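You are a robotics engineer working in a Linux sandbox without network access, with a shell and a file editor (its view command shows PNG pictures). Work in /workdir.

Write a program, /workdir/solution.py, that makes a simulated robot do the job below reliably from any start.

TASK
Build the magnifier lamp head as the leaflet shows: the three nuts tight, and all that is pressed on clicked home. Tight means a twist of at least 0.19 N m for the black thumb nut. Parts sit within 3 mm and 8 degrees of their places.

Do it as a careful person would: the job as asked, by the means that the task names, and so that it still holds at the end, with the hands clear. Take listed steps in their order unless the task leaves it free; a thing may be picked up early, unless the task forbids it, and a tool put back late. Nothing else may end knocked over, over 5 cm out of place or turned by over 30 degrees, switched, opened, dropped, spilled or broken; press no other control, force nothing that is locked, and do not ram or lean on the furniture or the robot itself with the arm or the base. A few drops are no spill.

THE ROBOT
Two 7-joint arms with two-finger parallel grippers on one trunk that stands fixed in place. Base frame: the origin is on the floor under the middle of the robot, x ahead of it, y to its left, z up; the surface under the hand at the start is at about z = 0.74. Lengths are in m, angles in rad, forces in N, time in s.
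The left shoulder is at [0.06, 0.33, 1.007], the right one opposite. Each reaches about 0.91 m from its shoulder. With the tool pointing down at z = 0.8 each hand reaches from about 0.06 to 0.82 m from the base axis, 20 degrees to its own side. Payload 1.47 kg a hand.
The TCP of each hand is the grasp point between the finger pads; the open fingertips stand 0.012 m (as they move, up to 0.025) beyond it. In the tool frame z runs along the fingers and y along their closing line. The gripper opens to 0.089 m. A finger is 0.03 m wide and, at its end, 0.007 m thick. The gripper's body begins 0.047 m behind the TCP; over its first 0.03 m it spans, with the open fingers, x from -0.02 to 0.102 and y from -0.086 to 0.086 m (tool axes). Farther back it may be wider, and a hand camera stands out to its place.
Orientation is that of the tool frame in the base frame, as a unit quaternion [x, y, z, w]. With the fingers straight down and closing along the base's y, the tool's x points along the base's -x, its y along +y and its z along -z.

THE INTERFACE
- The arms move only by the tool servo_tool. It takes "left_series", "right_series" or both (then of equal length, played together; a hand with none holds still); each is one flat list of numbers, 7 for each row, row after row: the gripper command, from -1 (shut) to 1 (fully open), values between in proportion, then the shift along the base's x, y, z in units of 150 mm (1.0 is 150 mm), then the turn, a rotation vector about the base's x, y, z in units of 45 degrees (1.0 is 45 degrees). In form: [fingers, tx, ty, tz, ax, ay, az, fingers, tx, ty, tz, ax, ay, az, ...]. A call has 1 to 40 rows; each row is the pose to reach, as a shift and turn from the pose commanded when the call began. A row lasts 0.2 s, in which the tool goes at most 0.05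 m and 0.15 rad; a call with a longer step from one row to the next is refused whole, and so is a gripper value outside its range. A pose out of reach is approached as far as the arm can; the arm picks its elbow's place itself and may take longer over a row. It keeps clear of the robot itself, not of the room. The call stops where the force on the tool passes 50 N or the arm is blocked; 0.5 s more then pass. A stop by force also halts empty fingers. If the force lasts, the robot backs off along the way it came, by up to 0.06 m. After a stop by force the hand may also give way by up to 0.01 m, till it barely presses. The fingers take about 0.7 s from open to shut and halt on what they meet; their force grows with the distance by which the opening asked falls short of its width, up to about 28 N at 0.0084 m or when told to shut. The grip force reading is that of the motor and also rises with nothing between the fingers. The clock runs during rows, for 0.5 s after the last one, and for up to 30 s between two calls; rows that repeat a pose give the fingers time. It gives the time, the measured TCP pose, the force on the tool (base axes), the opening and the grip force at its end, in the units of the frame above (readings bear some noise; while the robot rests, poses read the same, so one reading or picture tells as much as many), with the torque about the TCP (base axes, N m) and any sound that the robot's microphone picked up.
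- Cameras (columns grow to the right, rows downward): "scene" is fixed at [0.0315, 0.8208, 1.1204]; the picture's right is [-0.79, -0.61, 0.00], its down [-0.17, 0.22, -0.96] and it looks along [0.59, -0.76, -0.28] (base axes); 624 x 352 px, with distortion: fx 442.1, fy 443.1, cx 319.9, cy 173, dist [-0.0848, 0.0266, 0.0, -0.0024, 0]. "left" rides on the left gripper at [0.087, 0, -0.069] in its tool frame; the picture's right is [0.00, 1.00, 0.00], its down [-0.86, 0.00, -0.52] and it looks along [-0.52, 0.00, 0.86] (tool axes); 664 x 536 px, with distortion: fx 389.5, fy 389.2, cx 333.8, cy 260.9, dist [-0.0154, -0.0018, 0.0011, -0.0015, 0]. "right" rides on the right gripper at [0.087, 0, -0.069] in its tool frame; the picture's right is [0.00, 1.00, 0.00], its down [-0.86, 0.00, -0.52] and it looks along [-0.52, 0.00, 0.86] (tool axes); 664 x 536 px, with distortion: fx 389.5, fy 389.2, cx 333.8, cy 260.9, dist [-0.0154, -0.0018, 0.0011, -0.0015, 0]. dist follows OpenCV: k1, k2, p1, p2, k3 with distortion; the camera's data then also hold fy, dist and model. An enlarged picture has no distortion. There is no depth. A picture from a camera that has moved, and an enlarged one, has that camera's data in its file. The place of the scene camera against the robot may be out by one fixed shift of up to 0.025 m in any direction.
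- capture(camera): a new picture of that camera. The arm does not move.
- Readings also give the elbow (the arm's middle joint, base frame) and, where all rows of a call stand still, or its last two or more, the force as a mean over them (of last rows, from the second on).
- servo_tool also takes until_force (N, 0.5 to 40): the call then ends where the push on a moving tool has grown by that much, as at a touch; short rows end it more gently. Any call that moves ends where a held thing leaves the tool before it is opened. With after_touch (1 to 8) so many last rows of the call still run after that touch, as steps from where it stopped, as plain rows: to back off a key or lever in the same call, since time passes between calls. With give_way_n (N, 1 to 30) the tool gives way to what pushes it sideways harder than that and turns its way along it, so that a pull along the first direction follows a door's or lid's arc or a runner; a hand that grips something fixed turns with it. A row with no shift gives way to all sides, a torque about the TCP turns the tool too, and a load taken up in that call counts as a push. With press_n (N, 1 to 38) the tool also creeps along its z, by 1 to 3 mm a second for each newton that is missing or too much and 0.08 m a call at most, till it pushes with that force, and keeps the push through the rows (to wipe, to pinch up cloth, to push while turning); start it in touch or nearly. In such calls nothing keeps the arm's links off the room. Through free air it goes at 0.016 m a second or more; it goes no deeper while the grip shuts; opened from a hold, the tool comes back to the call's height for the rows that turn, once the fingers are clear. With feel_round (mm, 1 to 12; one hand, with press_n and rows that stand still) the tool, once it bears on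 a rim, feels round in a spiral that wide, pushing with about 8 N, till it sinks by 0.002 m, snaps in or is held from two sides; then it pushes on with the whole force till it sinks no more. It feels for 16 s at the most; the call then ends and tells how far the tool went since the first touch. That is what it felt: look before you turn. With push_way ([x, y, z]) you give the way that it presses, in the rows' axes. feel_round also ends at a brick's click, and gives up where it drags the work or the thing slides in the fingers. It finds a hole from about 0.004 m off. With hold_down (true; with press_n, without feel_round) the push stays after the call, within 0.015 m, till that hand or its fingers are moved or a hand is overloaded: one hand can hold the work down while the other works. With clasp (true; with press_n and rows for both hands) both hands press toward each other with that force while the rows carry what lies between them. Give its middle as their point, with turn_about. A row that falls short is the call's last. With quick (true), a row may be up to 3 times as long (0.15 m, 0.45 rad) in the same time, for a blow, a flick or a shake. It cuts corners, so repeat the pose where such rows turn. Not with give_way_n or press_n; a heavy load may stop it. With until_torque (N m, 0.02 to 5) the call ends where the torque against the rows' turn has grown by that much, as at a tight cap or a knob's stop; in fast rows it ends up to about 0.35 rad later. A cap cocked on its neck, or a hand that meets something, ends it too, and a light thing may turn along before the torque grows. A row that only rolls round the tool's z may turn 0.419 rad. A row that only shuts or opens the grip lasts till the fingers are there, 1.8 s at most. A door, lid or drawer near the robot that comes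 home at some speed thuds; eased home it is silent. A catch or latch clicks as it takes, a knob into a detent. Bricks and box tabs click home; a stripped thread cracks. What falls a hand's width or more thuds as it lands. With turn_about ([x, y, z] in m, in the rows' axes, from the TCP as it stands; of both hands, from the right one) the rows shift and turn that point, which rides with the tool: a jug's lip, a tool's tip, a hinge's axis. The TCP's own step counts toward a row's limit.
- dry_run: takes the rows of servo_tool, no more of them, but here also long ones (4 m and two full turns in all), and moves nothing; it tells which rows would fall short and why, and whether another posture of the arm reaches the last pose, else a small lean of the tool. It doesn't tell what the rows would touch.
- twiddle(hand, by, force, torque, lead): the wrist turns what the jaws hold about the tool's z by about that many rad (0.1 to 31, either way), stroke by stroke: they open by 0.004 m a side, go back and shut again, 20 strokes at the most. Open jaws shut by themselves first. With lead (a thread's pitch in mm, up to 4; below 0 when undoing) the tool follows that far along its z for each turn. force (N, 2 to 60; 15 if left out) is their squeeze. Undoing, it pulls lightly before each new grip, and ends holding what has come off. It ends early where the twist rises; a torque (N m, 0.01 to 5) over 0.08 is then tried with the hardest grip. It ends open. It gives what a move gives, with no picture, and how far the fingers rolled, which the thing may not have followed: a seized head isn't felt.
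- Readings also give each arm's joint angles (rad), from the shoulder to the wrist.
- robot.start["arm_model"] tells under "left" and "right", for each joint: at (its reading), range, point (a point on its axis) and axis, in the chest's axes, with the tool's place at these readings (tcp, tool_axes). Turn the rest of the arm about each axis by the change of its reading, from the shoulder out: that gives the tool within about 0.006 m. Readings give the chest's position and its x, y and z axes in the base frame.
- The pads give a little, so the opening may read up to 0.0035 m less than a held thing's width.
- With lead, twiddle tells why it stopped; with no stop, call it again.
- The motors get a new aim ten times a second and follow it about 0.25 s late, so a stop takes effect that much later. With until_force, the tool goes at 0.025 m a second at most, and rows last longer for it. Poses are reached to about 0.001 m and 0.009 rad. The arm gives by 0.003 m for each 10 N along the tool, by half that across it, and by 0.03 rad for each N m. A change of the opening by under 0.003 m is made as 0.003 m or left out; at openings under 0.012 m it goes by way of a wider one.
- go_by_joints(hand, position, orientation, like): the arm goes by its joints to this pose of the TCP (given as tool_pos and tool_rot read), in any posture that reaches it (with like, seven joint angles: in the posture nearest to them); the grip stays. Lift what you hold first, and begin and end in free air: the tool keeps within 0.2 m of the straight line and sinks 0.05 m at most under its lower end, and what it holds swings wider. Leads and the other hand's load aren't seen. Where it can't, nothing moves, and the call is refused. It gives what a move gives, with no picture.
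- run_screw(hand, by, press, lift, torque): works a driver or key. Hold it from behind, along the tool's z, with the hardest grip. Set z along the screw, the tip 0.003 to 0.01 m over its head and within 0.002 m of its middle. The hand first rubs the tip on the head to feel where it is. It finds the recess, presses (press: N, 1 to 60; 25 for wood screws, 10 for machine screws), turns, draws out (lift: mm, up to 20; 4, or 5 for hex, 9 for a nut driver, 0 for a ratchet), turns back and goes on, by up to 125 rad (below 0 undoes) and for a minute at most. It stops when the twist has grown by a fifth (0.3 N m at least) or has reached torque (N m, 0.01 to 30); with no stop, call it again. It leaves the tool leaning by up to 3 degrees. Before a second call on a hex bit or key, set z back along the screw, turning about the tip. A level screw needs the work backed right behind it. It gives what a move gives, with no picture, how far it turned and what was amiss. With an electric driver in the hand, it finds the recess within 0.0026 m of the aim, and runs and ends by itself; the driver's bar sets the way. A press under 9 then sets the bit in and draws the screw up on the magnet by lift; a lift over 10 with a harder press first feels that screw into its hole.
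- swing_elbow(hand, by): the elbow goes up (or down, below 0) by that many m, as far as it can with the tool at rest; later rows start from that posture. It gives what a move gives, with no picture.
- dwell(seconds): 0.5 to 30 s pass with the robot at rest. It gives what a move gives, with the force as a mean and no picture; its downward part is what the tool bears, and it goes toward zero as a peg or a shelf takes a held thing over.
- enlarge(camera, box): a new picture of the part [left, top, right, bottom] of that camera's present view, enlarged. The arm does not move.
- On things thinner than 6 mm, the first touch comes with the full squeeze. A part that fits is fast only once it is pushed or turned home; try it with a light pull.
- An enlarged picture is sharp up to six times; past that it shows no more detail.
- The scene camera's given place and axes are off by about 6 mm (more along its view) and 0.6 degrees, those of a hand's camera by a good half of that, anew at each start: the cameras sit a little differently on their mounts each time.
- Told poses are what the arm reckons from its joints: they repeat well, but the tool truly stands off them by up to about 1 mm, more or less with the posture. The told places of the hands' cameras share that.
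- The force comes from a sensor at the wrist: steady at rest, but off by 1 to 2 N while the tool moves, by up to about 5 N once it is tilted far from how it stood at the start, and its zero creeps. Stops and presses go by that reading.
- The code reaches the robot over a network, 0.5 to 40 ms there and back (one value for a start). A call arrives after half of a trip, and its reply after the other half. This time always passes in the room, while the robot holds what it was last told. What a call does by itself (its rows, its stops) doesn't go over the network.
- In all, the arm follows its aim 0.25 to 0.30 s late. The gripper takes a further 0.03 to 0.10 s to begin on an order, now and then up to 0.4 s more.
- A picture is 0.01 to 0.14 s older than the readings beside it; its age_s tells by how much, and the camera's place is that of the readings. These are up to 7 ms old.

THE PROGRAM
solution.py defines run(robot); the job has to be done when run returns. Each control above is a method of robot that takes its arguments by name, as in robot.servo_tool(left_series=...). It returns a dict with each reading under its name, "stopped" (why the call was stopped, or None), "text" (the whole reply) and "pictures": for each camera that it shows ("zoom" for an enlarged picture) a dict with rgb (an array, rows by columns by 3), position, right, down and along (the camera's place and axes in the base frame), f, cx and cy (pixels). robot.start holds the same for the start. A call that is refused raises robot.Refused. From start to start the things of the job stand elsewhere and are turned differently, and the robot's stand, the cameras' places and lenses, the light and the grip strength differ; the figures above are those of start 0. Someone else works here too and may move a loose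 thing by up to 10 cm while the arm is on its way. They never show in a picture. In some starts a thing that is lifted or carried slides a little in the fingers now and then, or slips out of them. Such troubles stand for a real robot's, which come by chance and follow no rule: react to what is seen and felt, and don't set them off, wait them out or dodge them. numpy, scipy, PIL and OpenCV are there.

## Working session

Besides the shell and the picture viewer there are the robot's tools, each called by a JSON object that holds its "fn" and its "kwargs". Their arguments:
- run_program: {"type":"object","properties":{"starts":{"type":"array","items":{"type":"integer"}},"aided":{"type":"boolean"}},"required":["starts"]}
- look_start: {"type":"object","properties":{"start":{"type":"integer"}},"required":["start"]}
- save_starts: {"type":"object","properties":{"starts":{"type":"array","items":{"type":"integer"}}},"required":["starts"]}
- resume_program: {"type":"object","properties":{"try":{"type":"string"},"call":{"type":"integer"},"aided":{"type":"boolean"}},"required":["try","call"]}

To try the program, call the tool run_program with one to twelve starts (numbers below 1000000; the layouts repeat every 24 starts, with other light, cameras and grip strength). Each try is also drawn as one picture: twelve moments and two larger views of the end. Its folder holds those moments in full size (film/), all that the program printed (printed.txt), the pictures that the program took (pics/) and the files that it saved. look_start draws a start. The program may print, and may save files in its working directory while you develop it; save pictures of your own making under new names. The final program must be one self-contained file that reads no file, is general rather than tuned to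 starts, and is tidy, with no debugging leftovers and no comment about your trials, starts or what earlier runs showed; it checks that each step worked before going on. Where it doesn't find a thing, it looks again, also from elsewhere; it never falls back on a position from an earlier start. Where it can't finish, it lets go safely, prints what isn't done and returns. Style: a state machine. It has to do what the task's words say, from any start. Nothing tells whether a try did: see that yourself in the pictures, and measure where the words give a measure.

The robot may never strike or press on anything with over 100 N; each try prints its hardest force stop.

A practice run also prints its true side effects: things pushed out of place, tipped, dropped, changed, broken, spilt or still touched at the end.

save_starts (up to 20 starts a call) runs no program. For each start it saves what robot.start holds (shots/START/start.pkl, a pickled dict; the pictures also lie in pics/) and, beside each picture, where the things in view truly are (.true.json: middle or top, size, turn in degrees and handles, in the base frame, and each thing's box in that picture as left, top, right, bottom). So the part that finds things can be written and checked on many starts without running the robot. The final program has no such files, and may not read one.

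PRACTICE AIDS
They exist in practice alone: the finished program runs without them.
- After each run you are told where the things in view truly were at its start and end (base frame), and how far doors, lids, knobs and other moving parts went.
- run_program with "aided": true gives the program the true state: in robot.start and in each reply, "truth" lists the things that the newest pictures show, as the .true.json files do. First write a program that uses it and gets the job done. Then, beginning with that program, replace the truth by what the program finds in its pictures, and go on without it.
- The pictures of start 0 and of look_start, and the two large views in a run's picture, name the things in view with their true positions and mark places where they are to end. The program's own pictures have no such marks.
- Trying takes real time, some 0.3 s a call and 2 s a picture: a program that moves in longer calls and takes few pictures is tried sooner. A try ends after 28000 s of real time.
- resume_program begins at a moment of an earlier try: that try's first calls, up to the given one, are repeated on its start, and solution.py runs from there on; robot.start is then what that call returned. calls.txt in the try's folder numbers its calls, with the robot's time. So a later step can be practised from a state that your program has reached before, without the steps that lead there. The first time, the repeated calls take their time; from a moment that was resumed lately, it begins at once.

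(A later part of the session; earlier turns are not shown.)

```bash
cd /workdir; ls; ls runs | tail -5; wc -l src/*; cat dev/build.sh; cat runs/016_start0/log.txt | head -100
```

```text
dev
lib0.py
lib1.py
mont.py
pics
runs
shots
solution.py
src
start0
014_start17
014_start4
014_start6
015_start0
016_start0
  258 src/a_geometry.py
  237 src/b_parts.py
  388 src/c_vision.py
  283 src/d_arm.py
  169 src/e_bench.py
  237 src/f_plans.py
  564 src/g_job.py
 2136 total
#!/bin/bash
# usage: build.sh [final] | build.sh "STEPS" LIMIT VERBOSE [extra patch file]
cd /workdir
if [ "$1" = final ]; then cat src/[a-z]_*.py > solution.py; else
(cat src/[a-z]_*.py; echo; echo "STEPS=${1:-None}; LIMIT=${2:-4000}; VERBOSE=${3:-0}"; cat dev/hooks.py $4) > solution.py; fi
python3 -c "import ast;ast.parse(open('solution.py').read())" && (python3 -m pyflakes solution.py 2>/dev/null | head); wc -l solution.py
    0.0 EXPLORE cushion ring #0 l tw -154/-158 elbow 1.30
    9.5 CALIBRATE cushion ring #7 l tw -122/-120 elbow 1.24
   26.3    swing left [0.2209, 0.19, 1.2151] 79 None
   36.5    swing left [-0.0989, 0.332, 1.2589] 111 None
   60.2 SURVEY cushion ring #56 r tw -118/-130 elbow 1.16
   79.7    swing right [-0.103, -0.3401, 1.256] -81 None
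   97.9   stock [18, 19, 20, 21, 22, 23, 24, 25] cushio(712,-313) magnif(526,-308) clamp (731,-132) neck h(768,138) thumb (474,191) thumb (468,-18) thumb (566,-193) yellow(503,287) yellow(539,198) yellow(627,464) yellow(498,306) yellow(534,218) purple(488,347) purple(552,474) purple(507,426) purple(503,446) purple(557,455) purple(483,366) fuse(669,-229) lamp d(608,-108) lamp d(617,-126) lamp d(596,-124) lamp d(605,-142) dimmer(770,-21) housing [606.  58. 750.] tilt 0.0 az 0 yaw 0.1 mat [651.   57.8 750. ] [163.  397.8   0. ] 0.0 13.4s
   97.9 DRAW_NEAR cushion ring #84 l tw -88/-90 elbow 1.27
   97.9 CHOOSE cushion ring #84 l tw -88/-90 elbow 1.27
   97.9 INSPECT cushion ring #84 l tw -88/-90 elbow 1.27
  124.4   fit recognise [26, 27, 28] 378/380 moved [-0.3 -0.2  0.3] [-0.2  0.4  0.1] at [ 711.9 -313.3  754.5]
  124.4   recognise cushion ring [26, 27, 28] (array([ 711.9, -313.3,  754.5]), 0.2, np.float64(0.9)) was [ 712.2 -313.1  754.2] TRUE [ 712. -314.  754.] T0 y-44.0 0.1s
  124.4 DECIDE cushion ring #95 r tw -95/-115 elbow 1.15
  124.4    dry right hand would fall short: row 6, 7, 8, 9, 10, 11 (row 6: joint 7 at its end (1 is at the shoulder); short by 0.002 m and 1.03 rad; another posture 
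  124.4    dry right hand would fall short: row 6, 7, 8, 9, 10, 11 (row 6: joint 7 at its end (1 is at the shoulder); short by 0.002 m and 1.309 rad; another posture
  124.4    dry right hand would fall short: row 8, 9, 10 (row 8: joint 7 at its end (1 is at the shoulder); short by 0.047 m and 1.536 rad; another posture of the ar
  124.4    dry right hand would fall short: row 9, 10 (row 9: joint 7 at its end (1 is at the shoulder); short by 0.058 m and 1.885 rad; another posture of the arm r
  124.4   plan right merit 3.47 w 8 pick [ 691.1 -278.5  778.7] pitch 0 twist 26 spin 30 rest None 0.6s
  124.4 PICK cushion ring #100 r tw -95/-115 elbow 1.15
  135.1   fit pick [29] 109/109 moved [ 0.2 -0.   0.1] [-0.2  0.  -0. ] at [ 712.1 -313.3  754.5]
  149.6 ALIGN cushion ring #118 r tw 37/26 elbow 1.20
  152.9   fit locate [30] 368/376 moved [0.2 0.  0.1] [-0. -0.  0.] at [606.3  58.  750.1]
  156.7   fit see_hold [31] 78/83 moved [-0.2  1.  -0.3] [-0.7 -0.2  0.1] at [606.6  59.  783.3]
  156.7   fit locate [32] 228/235 moved [ 0.  -0.1 -0.1] [-0. -0. -0.] at [606.3  57.9 750. ]
  156.7 INSERT cushion ring #125 r tw 29/22 elbow 1.17
  168.2    #138 r {'until_force': 3} [570.2  77.9 794.9] F [0.0, 0.4, 0.9] Tz 0.0 gap 0.0079 stopped in row 8 (right hand): TOUCHe now l
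  171.3   touch 3 [570.2  77.9 794.9] [-0.4  0.   0.6] height 16.3
  172.2 INSPECT cushion ring #140 r tw 29/22 elbow 1.17
  183.3   fit locate [33, 34, 35] 873/939 moved [-0.2 -0.  -0. ] [ 0.1 -0.   0. ] at [606.1  57.9 750. ]
  183.3   fit recognise [33, 34, 35] 190/379 moved [-0.   1.   0.3] [-0.2  1.  -3. ] at [606.   58.3 771.1]
  183.3   recognise cushion ring [33, 34, 35] None was [606.   57.3 770.8] TRUE [605.  57. 762.] T0 y-15.0 0.3s
  183.3 TROUBLE the cushion ring is not where it was
  183.3 RECOVER cushion ring #151 r tw -101/-115 elbow 1.15
  185.4 CALIBRATE cushion ring #153 r tw -101/-115 elbow 1.15
  185.4 SURVEY cushion ring #153 r tw -101/-115 elbow 1.15
  204.1    swing right [-0.0999, -0.3391, 1.258] -87 None
  228.6   stock [36, 37, 38, 39, 40, 41, 42, 43] magnif(526,-308) clamp (731,-132) neck h(768,137) thumb (468,-18) thumb (473,192) thumb (566,-193) thumb (453,-262) thumb (528,-345) thumb (489,-312) thumb (473,2) thumb (482,-33) thumb (509,-340) thumb (521,-12) yellow(501,288) yellow(539,198) yellow(627,464) yellow(530,216) purple(488,345) purple(552,474) purple(509,426) fuse(669,-229) lamp d(606,-109) lamp d(620,-124) lamp d(600,-129) dimmer(770,-21) housing [606.   57.4 750.2] tilt 0.0 az 0 yaw -0.1 mat [651.   57.8 750. ] [163.  397.8   0. ] 0.0 15.0s
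  228.6 DRAW_NEAR cushion ring #184 l tw 4/0 elbow 1.23
  228.6 CHOOSE cushion ring #184 l tw 4/0 elbow 1.23
  228.6 TROUBLE no cushion ring is in sight
  228.6 RECOVER cushion ring #184 l tw 4/0 elbow 1.23
  228.6 CALIBRATE cushion ring #184 l tw 4/0 elbow 1.23
  228.6 SURVEY cushion ring #184 l tw 4/0 elbow 1.23
  284.4    swing right [-0.1029, -0.346, 1.2558] 114 None
  288.6    swing left [0.2451, 0.265, 1.231] 5 None
  290.9   stock [45, 46, 47, 48, 49, 50, 51, 52] magnif(526,-308) clamp (731,-132) neck h(768,137) thumb (368,341) thumb (386,350) thumb (368,362) thumb (407,352) thumb (434,-349) thumb (415,-364) thumb (385,329) thumb (368,383) thumb (386,371) thumb (473,191) yellow(502,287) yellow(539,197) yellow(626,464) purple(488,346) purple(553,475) purple(508,427) purple(503,446) purple(557,455) purple(484,365) fuse(670,-230) lamp d(608,-107) lamp d(614,-127) lamp d(628,-112) lamp d(614,-148) lamp d(595,-122) dimmer(770,-20) housing [605.8  57.3 750.2] tilt 0.0 az 0 yaw -0.1 mat [651.   57.8 750. ] [163.  397.8   0. ] 0.0 16.3s
  290.9 DRAW_NEAR cushion ring #217 l tw 5/0 elbow 1.23
  290.9 CHOOSE cushion ring #217 l tw 5/0 elbow 1.23
  290.9 TROUBLE no cushion ring is in sight
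  290.9 RECOVER cushion ring #217 l tw 5/0 elbow 1.23
  290.9 CALIBRATE cushion ring #217 l tw 5/0 elbow 1.23
  290.9 SURVEY cushion ring #217 l tw 5/0 elbow 1.23
  353.8   stock [54, 55, 56, 57, 58, 59, 60, 61] magnif(526,-308) clamp (731,-132) neck h(768,138) thumb (377,-64) thumb (368,-265) thumb (368,-320) thumb (368,-46) thumb (437,-322) thumb (395,-55) thumb (382,-250) thumb (368,-286) thumb (386,-82) thumb (386,-329) yellow(502,287) yellow(539,197) yellow(626,464) yellow(497,307) yellow(535,217) purple(488,346) purple(508,427) purple(553,475) purple(503,446) purple(557,455) purple(484,365) fuse(670,-230) lamp d(607,-109) lamp d(616,-127) lamp d(607,-145) lamp d(595,-125) dimmer(769,-20) dimmer(773,-40) housing [605.9  57.4 750.1] tilt 0.0 az 0 yaw -0.1 mat [651.   57.8 750. ] [163.  397.8   0. ] 0.0 16.9s
  353.8 DRAW_NEAR cushion ring #248 l tw 12/-0 elbow 1.22
  353.8 CHOOSE cushion ring #248 l tw 12/-0 elbow 1.22
  353.8 TROUBLE no cushion ring is in sight
  353.8 RECOVER cushion ring #248 l tw 12/-0 elbow 1.22
  353.8 CALIBRATE cushion ring #248 l tw 12/-0 elbow 1.22
  353.8 SURVEY cushion ring #248 l tw 12/-0 elbow 1.22
  391.7    swing left [-0.0469, 0.2169, 1.2611] -65 None
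  411.8    swing right [-0.1, -0.335, 1.2579] 74 None
  416.5    swing left [0.255, 0.286, 1.227] 10 None
  418.6   stock [63, 64, 65, 66, 67, 68, 69, 70] magnif(526,-308) clamp (731,-132) neck h(768,137) diffus(680,312) thumb (428,-278) thumb (410,-269) thumb (433,-298) thumb (442,-316) thumb (443,-265) thumb (412,-290) thumb (425,-256) thumb (401,-251) thumb (368,-257) thumb (391,-274) yellow(502,287) yellow(539,197) yellow(628,464) yellow(535,217) purple(488,346) purple(508,427) purple(553,475) fuse(670,-230) lamp d(607,-109) lamp d(620,-124) lamp d(601,-128) dimmer(769,-20) dimmer(773,-40) housing [605.7  57.4 750. ] tilt 0.0 az 0 yaw -0.1 mat [651.   57.8 750. ] [163.  397.8   0. ] 0.0 16.7s
  418.6 DRAW_NEAR cushion ring #282 l tw 10/0 elbow 1.23
  418.6 CHOOSE cushion ring #282 l tw 10/0 elbow 1.23
  418.6 TROUBLE no cushion ring is in sight
  418.6 RECOVER cushion ring #282 l tw 10/0 elbow 1.23
  418.6 CALIBRATE cushion ring #282 l tw 10/0 elbow 1.23
  418.6 SURVEY cushion ring #282 l tw 10/0 elbow 1.23
  481.6    swing left [0.2121, 0.1981, 1.2261] -10 None
  483.8   stock [72, 73, 74, 75, 76, 77, 78, 79] magnif(526,-308) clamp (731,-132) neck h(768,137) thumb (368,346) thumb (388,352) thumb (368,367) thumb (409,353) thumb (431,-350) thumb (415,-362) thumb (383,332) thumb (448,-338) thumb (473,191) thumb (392,-274) yellow(502,287) yellow(539,197) yellow(626,464) purple(488,346) purple(553,475) purple(508,427) purple(503,446) purple(557,455) purple(484,365) fuse(670,-230) lamp d(608,-106) lamp d(613,-125) lamp d(628,-112) lamp d(613,-146) dimmer(770,-20) housing [606.1  57.2 750.3] tilt 0.0 az 0 yaw -0.1 mat [651.   57.8 750. ] [163.  397.8   0. ] 0.0 16.9s
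  483.8 DRAW_NEAR cushion ring #314 l tw -10/-0 elbow 1.23
  483.8 CHOOSE cushion ring #314 l tw -10/-0 elbow 1.23
  483.8 TROUBLE no cushion ring is in sight
  483.8 RECOVER cushion ring #314 l tw -10/-0 elbow 1.23
  483.8 CALIBRATE cushion ring #314 l tw -10/-0 elbow 1.23
  483.8 SURVEY cushion ring #314 l tw -10/-0 elbow 1.23
  514.4    swing left [0.214, 0.2631, 1.2529] 86 None
  522.7    swing left [-0.107, 0.3658, 1.2501] 95 None
  549.1   stock [81, 82, 83, 84, 85, 86, 87, 88] magnif(526,-308) clamp (731,-132) neck h(768,137) thumb (379,-62) thumb (368,-265) thumb (368,-319) thumb (437,-320) thumb (368,-44) thumb (397,-53) thumb (388,-80) thumb (368,-286) thumb (385,-253) thumb (388,-314) yellow(502,287) yellow(539,197) yellow(626,464) yellow(535,217) yellow(497,307) purple(488,346) purple(553,475) purple(508,425) purple(503,445) purple(557,455) purple(484,365) fuse(670,-230) lamp d(607,-109) lamp d(616,-127) lamp d(607,-145) lamp d(595,-125) dimmer(769,-20) dimmer(773,-40) housing [605.7  57.4 750.2] tilt 0.0 az 0 yaw -0.1 mat [651.   57.8 750. ] [163.  397.8   0. ] 0.0 16.2s
  549.1 DRAW_NEAR cushion ring #347 l tw -12/0 elbow 1.22
  549.1 CHOOSE cushion ring #347 l tw -12/0 elbow 1.22
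  549.1 TROUBLE no cushion ring is in sight
  549.1 RECOVER cushion ring #347 l tw -12/0 elbow 1.22
  549.1 CALIBRATE cushion ring #347 l tw -12/0 elbow 1.22
  549.1 SURVEY cushion ring #347 l tw -12/0 elbow 1.22
  578.9    swing left [0.2089, 0.232, 1.245] 105 None
  586.9    swing left [-0.1091, 0.3659, 1.2502] 118 None
  613.8   stock [90, 91, 92, 93, 94, 95, 96, 97] magnif(526,-308) clamp (731,-132) neck h(768,137) thumb (430,-278) thumb (412,-269) thumb (436,-298) thumb (440,-317) thumb (413,-290) thumb (443,-263) thumb (403,-251) thumb (368,-304) thumb (425,-254) thumb (368,-256) yellow(502,287) yellow(539,197) yellow(628,464) yellow(530,215) purple(488,346) purple(553,475) purple(508,427) fuse(670,-230) lamp d(605,-109) lamp d(620,-122) lamp d(601,-128) dimmer(769,-20) dimmer(773,-40) housing [605.9  57.  750.2] tilt 0.0 az 0 yaw -0.1 mat [651.   57.8 750. ] [163.  397.8   0. ] 0.0 16.0s
  613.8 DRAW_NEAR cushion ring #380 l tw -12/0 elbow 1.22
  613.8 CHOOSE cushion ring #380 l tw -12/0 elbow 1.22
  613.8 TROUBLE no cushion ring is in sight
  613.8 RECOVER cushion ring #380 l tw -12/0 elbow 1.22
  613.8 CALIBRATE cushion ring #380 l tw -12/0 elbow 1.22
  613.8 SURVEY cushion ring #380 l tw -12/0 elbow 1.22
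  643.9    swing left [0.2159, 0.272, 1.2529] 63 None
  652.3    swing left [-0.1069, 0.3651, 1.251] 70 None
  677.3   stock [99, 100, 101, 102, 103, 104, 105, 106] magnif(526,-308) clamp (731,-132) neck h(768,137) thumb (368,343) thumb (386,352) thumb (368,364) thumb (407,353) thumb (419,-358) thumb (437,-347) thumb (385,331) thumb (473,191) thumb (386,-284) thumb (469,-16) yellow(502,287) yellow(539,197) yellow(626,464) purple(488,346) purple(508,427) purple(553,475) purple(503,446) purple(557,455) purple(484,365) fuse(670,-230) lamp d(608,-106) lamp d(614,-125) lamp d(628,-110) lamp d(616,-146) lamp d(595,-121) dimmer(770,-20) housing [606.   57.2 750.3] tilt 0.0 az 0 yaw -0.1 mat [651.   57.8 750. ] [163.  397.8   0. ] 0.0 16.9s
  677.3 DRAW_NEAR cushion ring #413 l tw -11/-0 elbow 1.23
  677.3 CHOOSE cushion ring #413 l tw -11/-0 elbow 1.23
```

```bash
cd /workdir; cat src/a_geometry.py src/b_parts.py
```

```text
"""Builds the magnifier lamp head in the order of its leaflet.

The file runs from the general to the particular: poses and solids, the parts, the cameras and
the fitting of parts to pictures, the arms, what is known of the bench, the choice of grasps,
and last the state machine that does the job.  Lengths are in m unless they are marked MM.
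"""
import collections
import enum
import functools
import itertools
from dataclasses import dataclass, field

import cv2
import numpy as np
from scipy.optimize import least_squares
from scipy.spatial.transform import Rotation

MM = 0.001
DEG = np.pi / 180
UP = np.array([0.0, 0.0, 1.0])
TABLE_Z = 0.740
MAT_Z = 0.750


# ---------------------------------------------------------------------------------------------
# Poses and solids
# ---------------------------------------------------------------------------------------------

def turn(vector):
    return Rotation.from_rotvec(np.asarray(vector, float)).as_matrix()


def turn_vector(matrix):
    return Rotation.from_matrix(matrix).as_rotvec()


def turn_onto(a, b):
    """The smallest turn that takes the unit vector a to b, as a rotation vector."""
    axis = np.cross(a, b)
    sine = np.linalg.norm(axis)
    return (axis / sine if sine > 1e-9 else np.array([1.0, 0, 0])) * np.arctan2(sine, a @ b)


def heading(angle):
    return np.array([np.cos(angle), np.sin(angle), 0.0])


def azimuth(vector):
    return np.arctan2(vector[1], vector[0])


def wrap(angle, period=2 * np.pi):
    return (angle + period / 2) % period - period / 2


def apart(a, b):
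    """The distance between two points as seen from above."""
    return float(np.hypot(a[0] - b[0], a[1] - b[1]))


class Pose:
    """A rigid motion.  pose @ other chains two of them; pose @ points moves points."""

    def __init__(self, p=(0, 0, 0), R=np.eye(3)):
        self.p = np.array(p, float)
        self.R = np.array(R, float)

    def __matmul__(self, other):
        if isinstance(other, Pose):
            return Pose(self.R @ other.p + self.p, self.R @ other.R)
        return np.asarray(other) @ self.R.T + self.p

    def inverse(self):
        return Pose(-self.p @ self.R, self.R.T)

    def shifted(self, by):
        return Pose(self.p + by, self.R)

    def at_height(self, z):
        return Pose((self.p[0], self.p[1], z), self.R)

    def nudged(self, step):
        """Shifted by step[:3] and turned about its origin by step[3:], in the outer axes."""
        return Pose(self.p + step[:3], turn(step[3:]) @ self.R)

    @property
    def yaw(self):
        return azimuth(self.R[:, 0])

    @property
    def tilt(self):
        return float(np.arccos(np.clip(self.R[2, 2], -1, 1)))


def level(p=(0, 0, 0), yaw=0.0):
    return Pose(p, turn(UP * yaw))


def attitude(yaw, pitch=0.0):
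    """A tool that points down, its camera on the side of yaw; pitch swings both that way."""
    return turn(UP * yaw) @ turn((0, -pitch, 0)) @ np.diag([1.0, -1.0, -1.0])


def lean_and_yaw(R):
    """Splits a tool's attitude so that R = turn(lean) @ attitude(yaw)."""
    lean = turn_onto(-UP, R[:, 2])
    return lean, azimuth((turn(-lean) @ R)[:, 0])


def pitch_of(R):
    return float(np.arctan2(R[2, 0], -R[2, 2]))


def slab(start, step, low, high):
    """Where the lines start + t * step enter and leave the span from low to high."""
    step = np.where(np.abs(step) < 1e-9, 1e-9, step)
    a, b = (low - start) / step, (high - start) / step
    return np.minimum(a, b), np.maximum(a, b)


def signed_distance(beyond):
    """The distance from a solid, given how far a point lies beyond each pair of its faces."""
    return np.linalg.norm(np.maximum(beyond, 0), axis=-1) + np.minimum(beyond.max(axis=-1), 0)


class Block:
    """A box between two corners, given in mm."""

    def __init__(self, low, high):
        self.low, self.high = np.minimum(low, high) * MM, np.maximum(low, high) * MM

    def distance(self, points):
        return signed_distance(np.maximum(self.low - points, points - self.high))

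    def crossed(self, starts, steps):
        enter, leave = slab(starts, steps, self.low, self.high)
        return np.maximum(enter.max(axis=1), 0) < np.minimum(leave.min(axis=1), 1)

    def skin(self, spacing):
        axes = [np.linspace(a, b, int(np.ceil((b - a) / spacing)) + 1)
                for a, b in zip(self.low, self.high)]
        points = np.stack(np.meshgrid(*axes), axis=-1).reshape(-1, 3)
        return points[self.distance(points) > -1e-6]

    def lid(self):
        return rectangle(*(0.7 * self.high[:2] / MM), self.high[2] / MM)[:, :3]


class Tube:
    """An upright tube, given in mm; with no inner radius it is a cylinder."""

    def __init__(self, inner, outer, bottom, top, at=(0, 0)):
        self.inner, self.outer = inner * MM, outer * MM
        self.bottom, self.top = bottom * MM, top * MM
        self.at = np.array(at[:2]) * MM

    def distance(self, points):
        r, z = np.linalg.norm(points[..., :2] - self.at, axis=-1), points[..., 2]
        radial = np.maximum(r - self.outer, self.inner - r if self.inner else -1.0)
        return signed_distance(np.stack([radial, np.maximum(z - self.top, self.bottom - z)], -1))

    def crossed(self, starts, steps):
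        enter, leave = slab(starts[:, 2], steps[:, 2], self.bottom, self.top)
        start, step = starts[:, :2] - self.at, steps[:, :2]
        square = (step ** 2).sum(axis=1) + 1e-12
        nearest = -(start * step).sum(axis=1) / square
        miss = ((start + nearest[:, None] * step) ** 2).sum(axis=1)
        outer, inner = (np.sqrt(np.maximum(r ** 2 - miss, 0) / square)
                        for r in (self.outer, self.inner))
        enter = np.maximum(np.maximum(enter, nearest - outer), 0)
        leave = np.minimum(np.minimum(leave, nearest + outer), 1)
        return (enter < leave) & ((enter < nearest - inner) | (leave > nearest + inner))

    def skin(self, spacing):
        count = max(8, int(2 * np.pi * self.outer / spacing))
        return np.concatenate([circle(r / MM, z / MM, self.at / MM, count)[:, :3]
                               for r in {self.inner, self.outer} for z in (self.bottom, self.top)])

    def lid(self):
        return circle((self.inner + self.outer) / 2 / MM, self.top / MM)[:, :3]


def walls(at, half_x, half_y, thickness, top):
    """The four walls round a rectangular bay."""
    (x, y), far_x, far_y = at, half_x + thickness, half_y + thickness
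    return [block for side in (1, -1) for block in (
        Block((x + side * half_x, y - far_y, 0), (x + side * far_x, y + far_y, top)),
        Block((x - far_x, y + side * half_y, 0), (x + far_x, y + side * far_y, top)))]


def circle(radius, z, at=(0, 0), count=48, arc=(0, 360)):
    """Rows of a point and its tangent along a level circle that is given in mm."""
    angles = np.radians(arc[0] + (arc[1] - arc[0]) * (np.arange(count) + 0.5) / count)
    cos, sin, zero = np.cos(angles), np.sin(angles), np.zeros(count)
    return np.column_stack([(at[0] + radius * cos) * MM, (at[1] + radius * sin) * MM,
                            zero + z * MM, -sin, cos, zero])


def segment(a, b, count):
    a, b = np.multiply(a, MM), np.multiply(b, MM)
    along = np.linspace(0.12, 0.88, count)[:, None]
    return np.hstack([a + along * (b - a), np.tile((b - a) / np.linalg.norm(b - a), (count, 1))])


def rectangle(half_x, half_y, z, at=(0, 0), count=8):
    corners = [(at[0] + half_x * i, at[1] + half_y * j, z)
               for i, j in ((1, 1), (-1, 1), (-1, -1), (1, -1), (1, 1))]
    return np.concatenate([segment(a, b, count) for a, b in zip(corners, corners[1:])])


def lathed(*profile):
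    """Points on a round thing with this profile of (radius, height) in mm."""
    return np.concatenate([circle(r, z, count=36)[:, :3] for r, z in profile])


def rounded_box(x, y, z, radius):
    """Points on a standing box with rounded edges, given in mm."""
    points = [(np.multiply(corner, np.array([x, y, z]) / 2 - radius) + (0, 0, z / 2)
               + np.multiply(corner, way) / np.linalg.norm(way) * radius) * MM
              for corner in itertools.product((-1, 1), repeat=3)
              for way in itertools.product((0, 1), repeat=3) if any(way)]
    return np.array(points)


class Shape:
    """Solids, the edges that show on them, and points whose hull gives their outline."""

    def __init__(self, solids, edges=(), hull=None):
        self.solids = solids
        self.edges = np.concatenate([np.zeros((0, 6)), *edges])
        self.hull = hull

    def distance(self, points):
        return np.min([solid.distance(points) for solid in self.solids], axis=0)

    def hides(self, points, eye):
        steps = eye - points
        starts = points + steps * (1 * MM / np.linalg.norm(steps, axis=1, keepdims=True))
        return np.any([solid.crossed(starts, steps) for solid in self.solids], axis=0)

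    def skin(self, spacing):
        return np.concatenate([solid.skin(spacing) for solid in self.solids])

    def points(self):
        return self.skin(4 * MM) if self.hull is None else self.hull

    @property
    def height(self):
        return 2 * self.middle[2]

    def middle(self):
        return UP * self.skin(0.05)[:, 2].max() / 2

    def radius(self):
        return float(np.linalg.norm(self.skin(0.05) - self.middle, axis=1).max())


# ---------------------------------------------------------------------------------------------
# The parts, in mm.  Each stands on its own origin; the housing's neck points along its x.
# ---------------------------------------------------------------------------------------------

STUDS = [60 * heading(angle * DEG)[:2] for angle in (0, 120, 240)]
SOCKETS = [84 * heading(angle * DEG)[:2] for angle in (30, 150, 270, 330, 90, 210)]
DRIVER_BAY, FUSE_BAY, HOOD_SEAT = (133.1, 0), (165.1, 0), (145, 0)

HOUSING = Shape(
    [Tube(38.8, 101.1, 0, 8), Tube(97.8, 101.1, 0, 27.9), Tube(46.6, 49, 0, 19.8),
     Block((98, -29, 0), (185, 29, 7.8)), Block((185, -14, 0), (207, 14, 20)),
     *walls(DRIVER_BAY, 14, 16.7, 2.2, 13), *walls(FUSE_BAY, 6.2, 9.8, 2.2, 13),
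     *(Tube(0, 2.5, 0, 16.3, (x, y)) for x in (114, 176) for y in (-18.5, 18.5)),
     *(Tube(9.4, 11.9, 0, 14.5, at) for at in SOCKETS),
     *(Tube(0, 5.9, 0, 28.6, at) for at in STUDS), *(Tube(0, 3, 0, 46, at) for at in STUDS)],
    [circle(101.1, 27.9, count=90), circle(97.8, 27.9, count=90), circle(97.8, 8, count=45),
     circle(38.8, 7.8, count=30), circle(49, 19.9, count=30),
     *(circle(r, z, at, count) for at in SOCKETS
       for r, z, count in ((11.9, 14.5, 12), (11.9, 8, 16), (9.4, 8, 16), (3.1, 8.1, 10))),
     *(segment((102, y, 7), (184, y, 7), 14) for y in (-28.9, 28.9)),
     *(rectangle(x + wall, y + wall, 8, at, 6) for wall in (0, 2.2)
       for x, y, at in ((14, 16.7, DRIVER_BAY), (6.2, 9.8, FUSE_BAY)))])


@dataclass(frozen=True)
class Paint:
    """A colour: hue and its spread in degrees, and ranges of saturation and of brightness.

    A brightness of 1 is that of the picture as a whole.
    """
    hue: float = 0.0
    spread: float = 181.0
    saturation: tuple = (0.0, 1.0)
    brightness: tuple = (0.0, np.inf)


BLACK = Paint(saturation=(0, 0.3), brightness=(0, 0.6))
PALE = Paint(saturation=(0, 0.25), brightness=(0.7, np.inf))
MAT_BLUE = Paint(213, 20, (0.25, 1))
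MAT_RGB = np.array([76.0, 96.0, 121.0])


@dataclass
class Hold:
    """Where two fingers can take a part: between contacts that lie a width apart along an axis."""
    axis: np.ndarray
    width: float
    contacts: np.ndarray


@dataclass(frozen=True)
class Round:
    """The body of a part that is taken across its diameter or by its ends."""
    radius: float
    bottom: float
    top: float

    def holds(self, up):
        line = np.linspace(self.bottom, self.top, 12)[:, None] * UP * MM
        spins = np.arange(12) * 15 * DEG if up[2] > 0.99 else [azimuth(up) + np.pi / 2]
        end = circle(0.4 * self.radius, self.top / 2, count=12)[:, :3]
        return [*(Hold(heading(spin), 2 * self.radius * MM, line) for spin in spins),
                Hold(UP, self.top * MM, end)]

    def reach(self, corner):
        """The middle between the fingers when the tool's x points along the part's x."""
        return 2 * self.radius * MM, np.array([corner[0], 0, corner[1]]) * MM


@dataclass(frozen=True)
class Box:
    """The body of a part that is taken by two opposite faces."""
    size: tuple

    def holds(self, up):
        size = np.multiply(self.size, MM)
        grid = np.array(list(itertools.product(np.linspace(-0.4, 0.4, 5), repeat=3))) * size
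        return [Hold(axis, size[i], grid[grid[:, i] == 0] + UP * size / 2)
                for i, axis in enumerate(np.eye(3))]

    def reach(self, corner):
        return self.size[1] * MM, np.array([corner[0], 0, corner[1]]) * MM


@dataclass(frozen=True)
class Ring:
    """The wall of a part that is pinched: the pads touch it as if it were this thick."""
    radius: float
    thickness: float
    bottom: float
    top: float

    def holds(self, up):
        patch = np.array([(self.radius, y, z) for y in (-12, 0, 12)
                          for z in np.linspace(self.bottom, self.top, 6)]) * MM
        return [Hold(heading(spin), self.thickness * MM, level(yaw=spin) @ patch)
                for spin in np.arange(24) * 15 * DEG]

    def reach(self, corner):
        return self.thickness * MM, np.array([corner[0], self.radius, corner[1]]) * MM


class Fixing(enum.Enum):
    LAID = enum.auto()
    SCREWED = enum.auto()
    PRESSED = enum.auto()
    PRESSED_BY_BOTH = enum.auto()


@dataclass(frozen=True, eq=False)
class Kind:
    """A kind of part.

    symmetry: how many turns about its z look and fit alike; 0 for a round part.
    grips: ways to hold it while it is put in, as the tool's pitch in degrees and the x and z
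    of the fingertips' low corner on the part.
    straddle: the opening of the fingers while they press on its top.
    """
    name: str
    shape: Shape
    paint: Paint
    body: object
    symmetry: int
    grips: tuple
    fixing: Fixing
    straddle: float = 0.0
    letting_go: float = 6 * MM

    @property
    def small(self):
        return self.shape.radius < 0.03

    @property
    def tilt_allowed(self):
        return (8 if self.small else 3) * DEG


def bulb(name, paint):
    shape = Shape([Tube(0, 9, 0, 18.1)], [circle(6, 18.1, count=24)],
                  lathed((7.8, 0), (9, 1.2), (9, 17.05), (7.95, 18.1), (3, 18.5)))
    grips = (0, -10.5, 9), (0, -21.5, 9), (10, -21, 8), (20, -15, 8)
    return Kind(name, shape, paint, Round(9, 1.2, 17.5), 0, grips, Fixing.PRESSED)


CUSHION = Kind(
    "cushion ring",
    Shape([Tube(39.4, 45.1, 0, 9)], [circle(39.4, 9), circle(39.4, 0)],
          lathed((43.8, 0), (45.08, 1.3), (45.08, 8), (44.1, 9))),
    BLACK, Ring(40.5, 7.6, 0, 9), 0, ((0, -16, 4),), Fixing.LAID)
LENS = Kind(
    "magnifier lens",
    Shape([Tube(40.3, 45.07, 0, 15), Tube(0, 45, 0, 4)], [circle(40.3, 15), circle(45.07, 15)],
          lathed((45.07, 1.5), (45.07, 15))),
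    PALE, Ring(41, 6.7, 4, 15), 0, ((0, -16, 8),), Fixing.LAID)
CLAMP = Kind(
    "clamp ring",
    Shape([Tube(40.35, 44.05, 0, 12.5), Tube(40.35, 48.8, 0, 2.4),
           *(Tube(3.55, 9.35, 0, 2.4, at) for at in STUDS)],
          [circle(40.35, 12.5), circle(44.05, 12.5), circle(40.35, 0),
           *(circle(3.55, 2.4, at, 16) for at in STUDS),
           *(circle(9.35, 2.4, at, 12, (angle - 80, angle + 80))
             for at, angle in zip(STUDS, (0, 120, 240)))]),
    Paint(178, 16, (0.35, 1)), Ring(40.6, 5.6, 2.4, 12.5), 3, ((0, -16, 5),), Fixing.LAID)
NUT = Kind(
    "thumb nut",
    Shape([Tube(0, 12.33, 4.1, 14), Tube(0, 7.33, 0, 4.2)],
          [circle(3.23, 14, count=12), circle(7.33, 0, count=16), circle(12.33, 14, count=24),
           circle(12.33, 4.1, count=24)],
          lathed((7.33, 0), (12.33, 4.1), (12.33, 14))),
    BLACK, Round(12.2, 4.1, 14), 0, ((0, -16, 7),), Fixing.SCREWED)
YELLOW_BULB = bulb("yellow bulb unit", Paint(49, 11, (0.35, 1)))
PURPLE_BULB = bulb("purple bulb unit", Paint(265, 22, (0.2, 1)))
FUSE = Kind(
    "fuse",
    Shape([Block((-5.05, -9, 0), (5.05, 9, 19))],
          [circle(1.5, 19, (0, y), 10) for y in (-5, 5)], rounded_box(10.1, 18, 19, 1.2)),
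    Paint(-6, 17, (0.3, 1)), Box((10.1, 18, 19)), 2,
    ((0, -16, 10), (15, -9, 9.5), (25, -8, 9), (35, -7, 8.5)), Fixing.PRESSED)
DRIVER = Kind(
    "lamp driver",
    Shape([Block((-13.05, -16, 0), (13.05, 16, 21.2))],
          [segment((-8, y + side, 21.2), (8, y + side, 21.2), 4)
           for y in (-9, -3, 3, 9) for side in (-1.1, 1.1)], rounded_box(26.1, 32, 21.2, 1.4)),
    Paint(123, 27, (0.22, 1)), Box((26.1, 32, 21.2)), 2,
    ((0, -16, 11), (15, -11, 9), (25, -10, 8.5)), Fixing.PRESSED)
HOOD = Kind(
    "neck hood",
    Shape([Block((-37.4, -24.5, 0), (37.4, 24.5, 26)), Tube(0, 2.4, 0, 36.4)],
          [rectangle(37.4, 24.5, 26, count=12), rectangle(37.4, 24.5, 0, count=8)]),
    PALE, Box((74.8, 49, 26)), 2, ((0, -16, 12), (15, -14, 9), (25, -12, 7), (35, -10, 6)),
    Fixing.PRESSED, straddle=18 * MM)
KNOB = Kind(
    "dimmer knob",
    Shape([Tube(0, 10.8, 0, 15.4)], [circle(9, 15.4, count=24)],
          lathed((10.9, 0), (10.64, 13.8), (9, 15.4))),
    Paint(22, 8, (0.6, 1)), Round(10.7, 0.5, 14), 0,
    ((0, -16, 5), (15, -9, 3), (25, -7, 2.5), (35, -6, 2)), Fixing.PRESSED)
DIFFUSER = Kind(
    "diffuser ring",
    Shape([Tube(73.5, 76, 6, 19), Tube(73.5, 104.5, 6, 8.5), Tube(101.5, 104.5, 0, 8.5)],
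          [circle(73.5, 19, count=72), circle(76, 19, count=72)],
          lathed((104.5, 0), (104.5, 8.5))),
    PALE, Ring(73.9, 4, 8.5, 19), 0, ((0, -16, 11),), Fixing.PRESSED_BY_BOTH)


@dataclass(frozen=True, eq=False)
class Seat:
    """A part's place in the housing.

    Its foot first meets something at the height mouth, has surely gone in below the height
    entered, and ends at the height home.
    """
    kind: Kind
    at: tuple
    mouth: float
    entered: float
    home: float

    @property
    def clear_at(self):
        """The height down to which the fingers have to be able to bring it."""
        return self.home if self.kind.fixing is Fixing.PRESSED else self.entered

    def pose(self, height=None):
        return Pose(np.array([*self.at, self.home if height is None else height]) * MM)


LEAFLET = [Seat(CUSHION, (0, 0), 19.8, 18, 8), Seat(LENS, (0, 0), 19.8, 18.6, 17),
           Seat(CLAMP, (0, 0), 46, 36, 32), *(Seat(NUT, at, 46, 43, 34.5) for at in STUDS),
           *(Seat(YELLOW_BULB, at, 14.5, 12.8, 8) for at in SOCKETS[:3]),
           *(Seat(PURPLE_BULB, at, 14.5, 12.8, 8) for at in SOCKETS[3:]),
           Seat(FUSE, FUSE_BAY, 13, 11.8, 8), Seat(DRIVER, DRIVER_BAY, 13, 11.8, 8),
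           Seat(HOOD, HOOD_SEAT, 30, 13, 8), Seat(KNOB, HOOD_SEAT, 44.4, 42, 37),
           Seat(DIFFUSER, (0, 0), 28, 26, 22)]
KINDS = list(dict.fromkeys(seat.kind for seat in LEAFLET))
```

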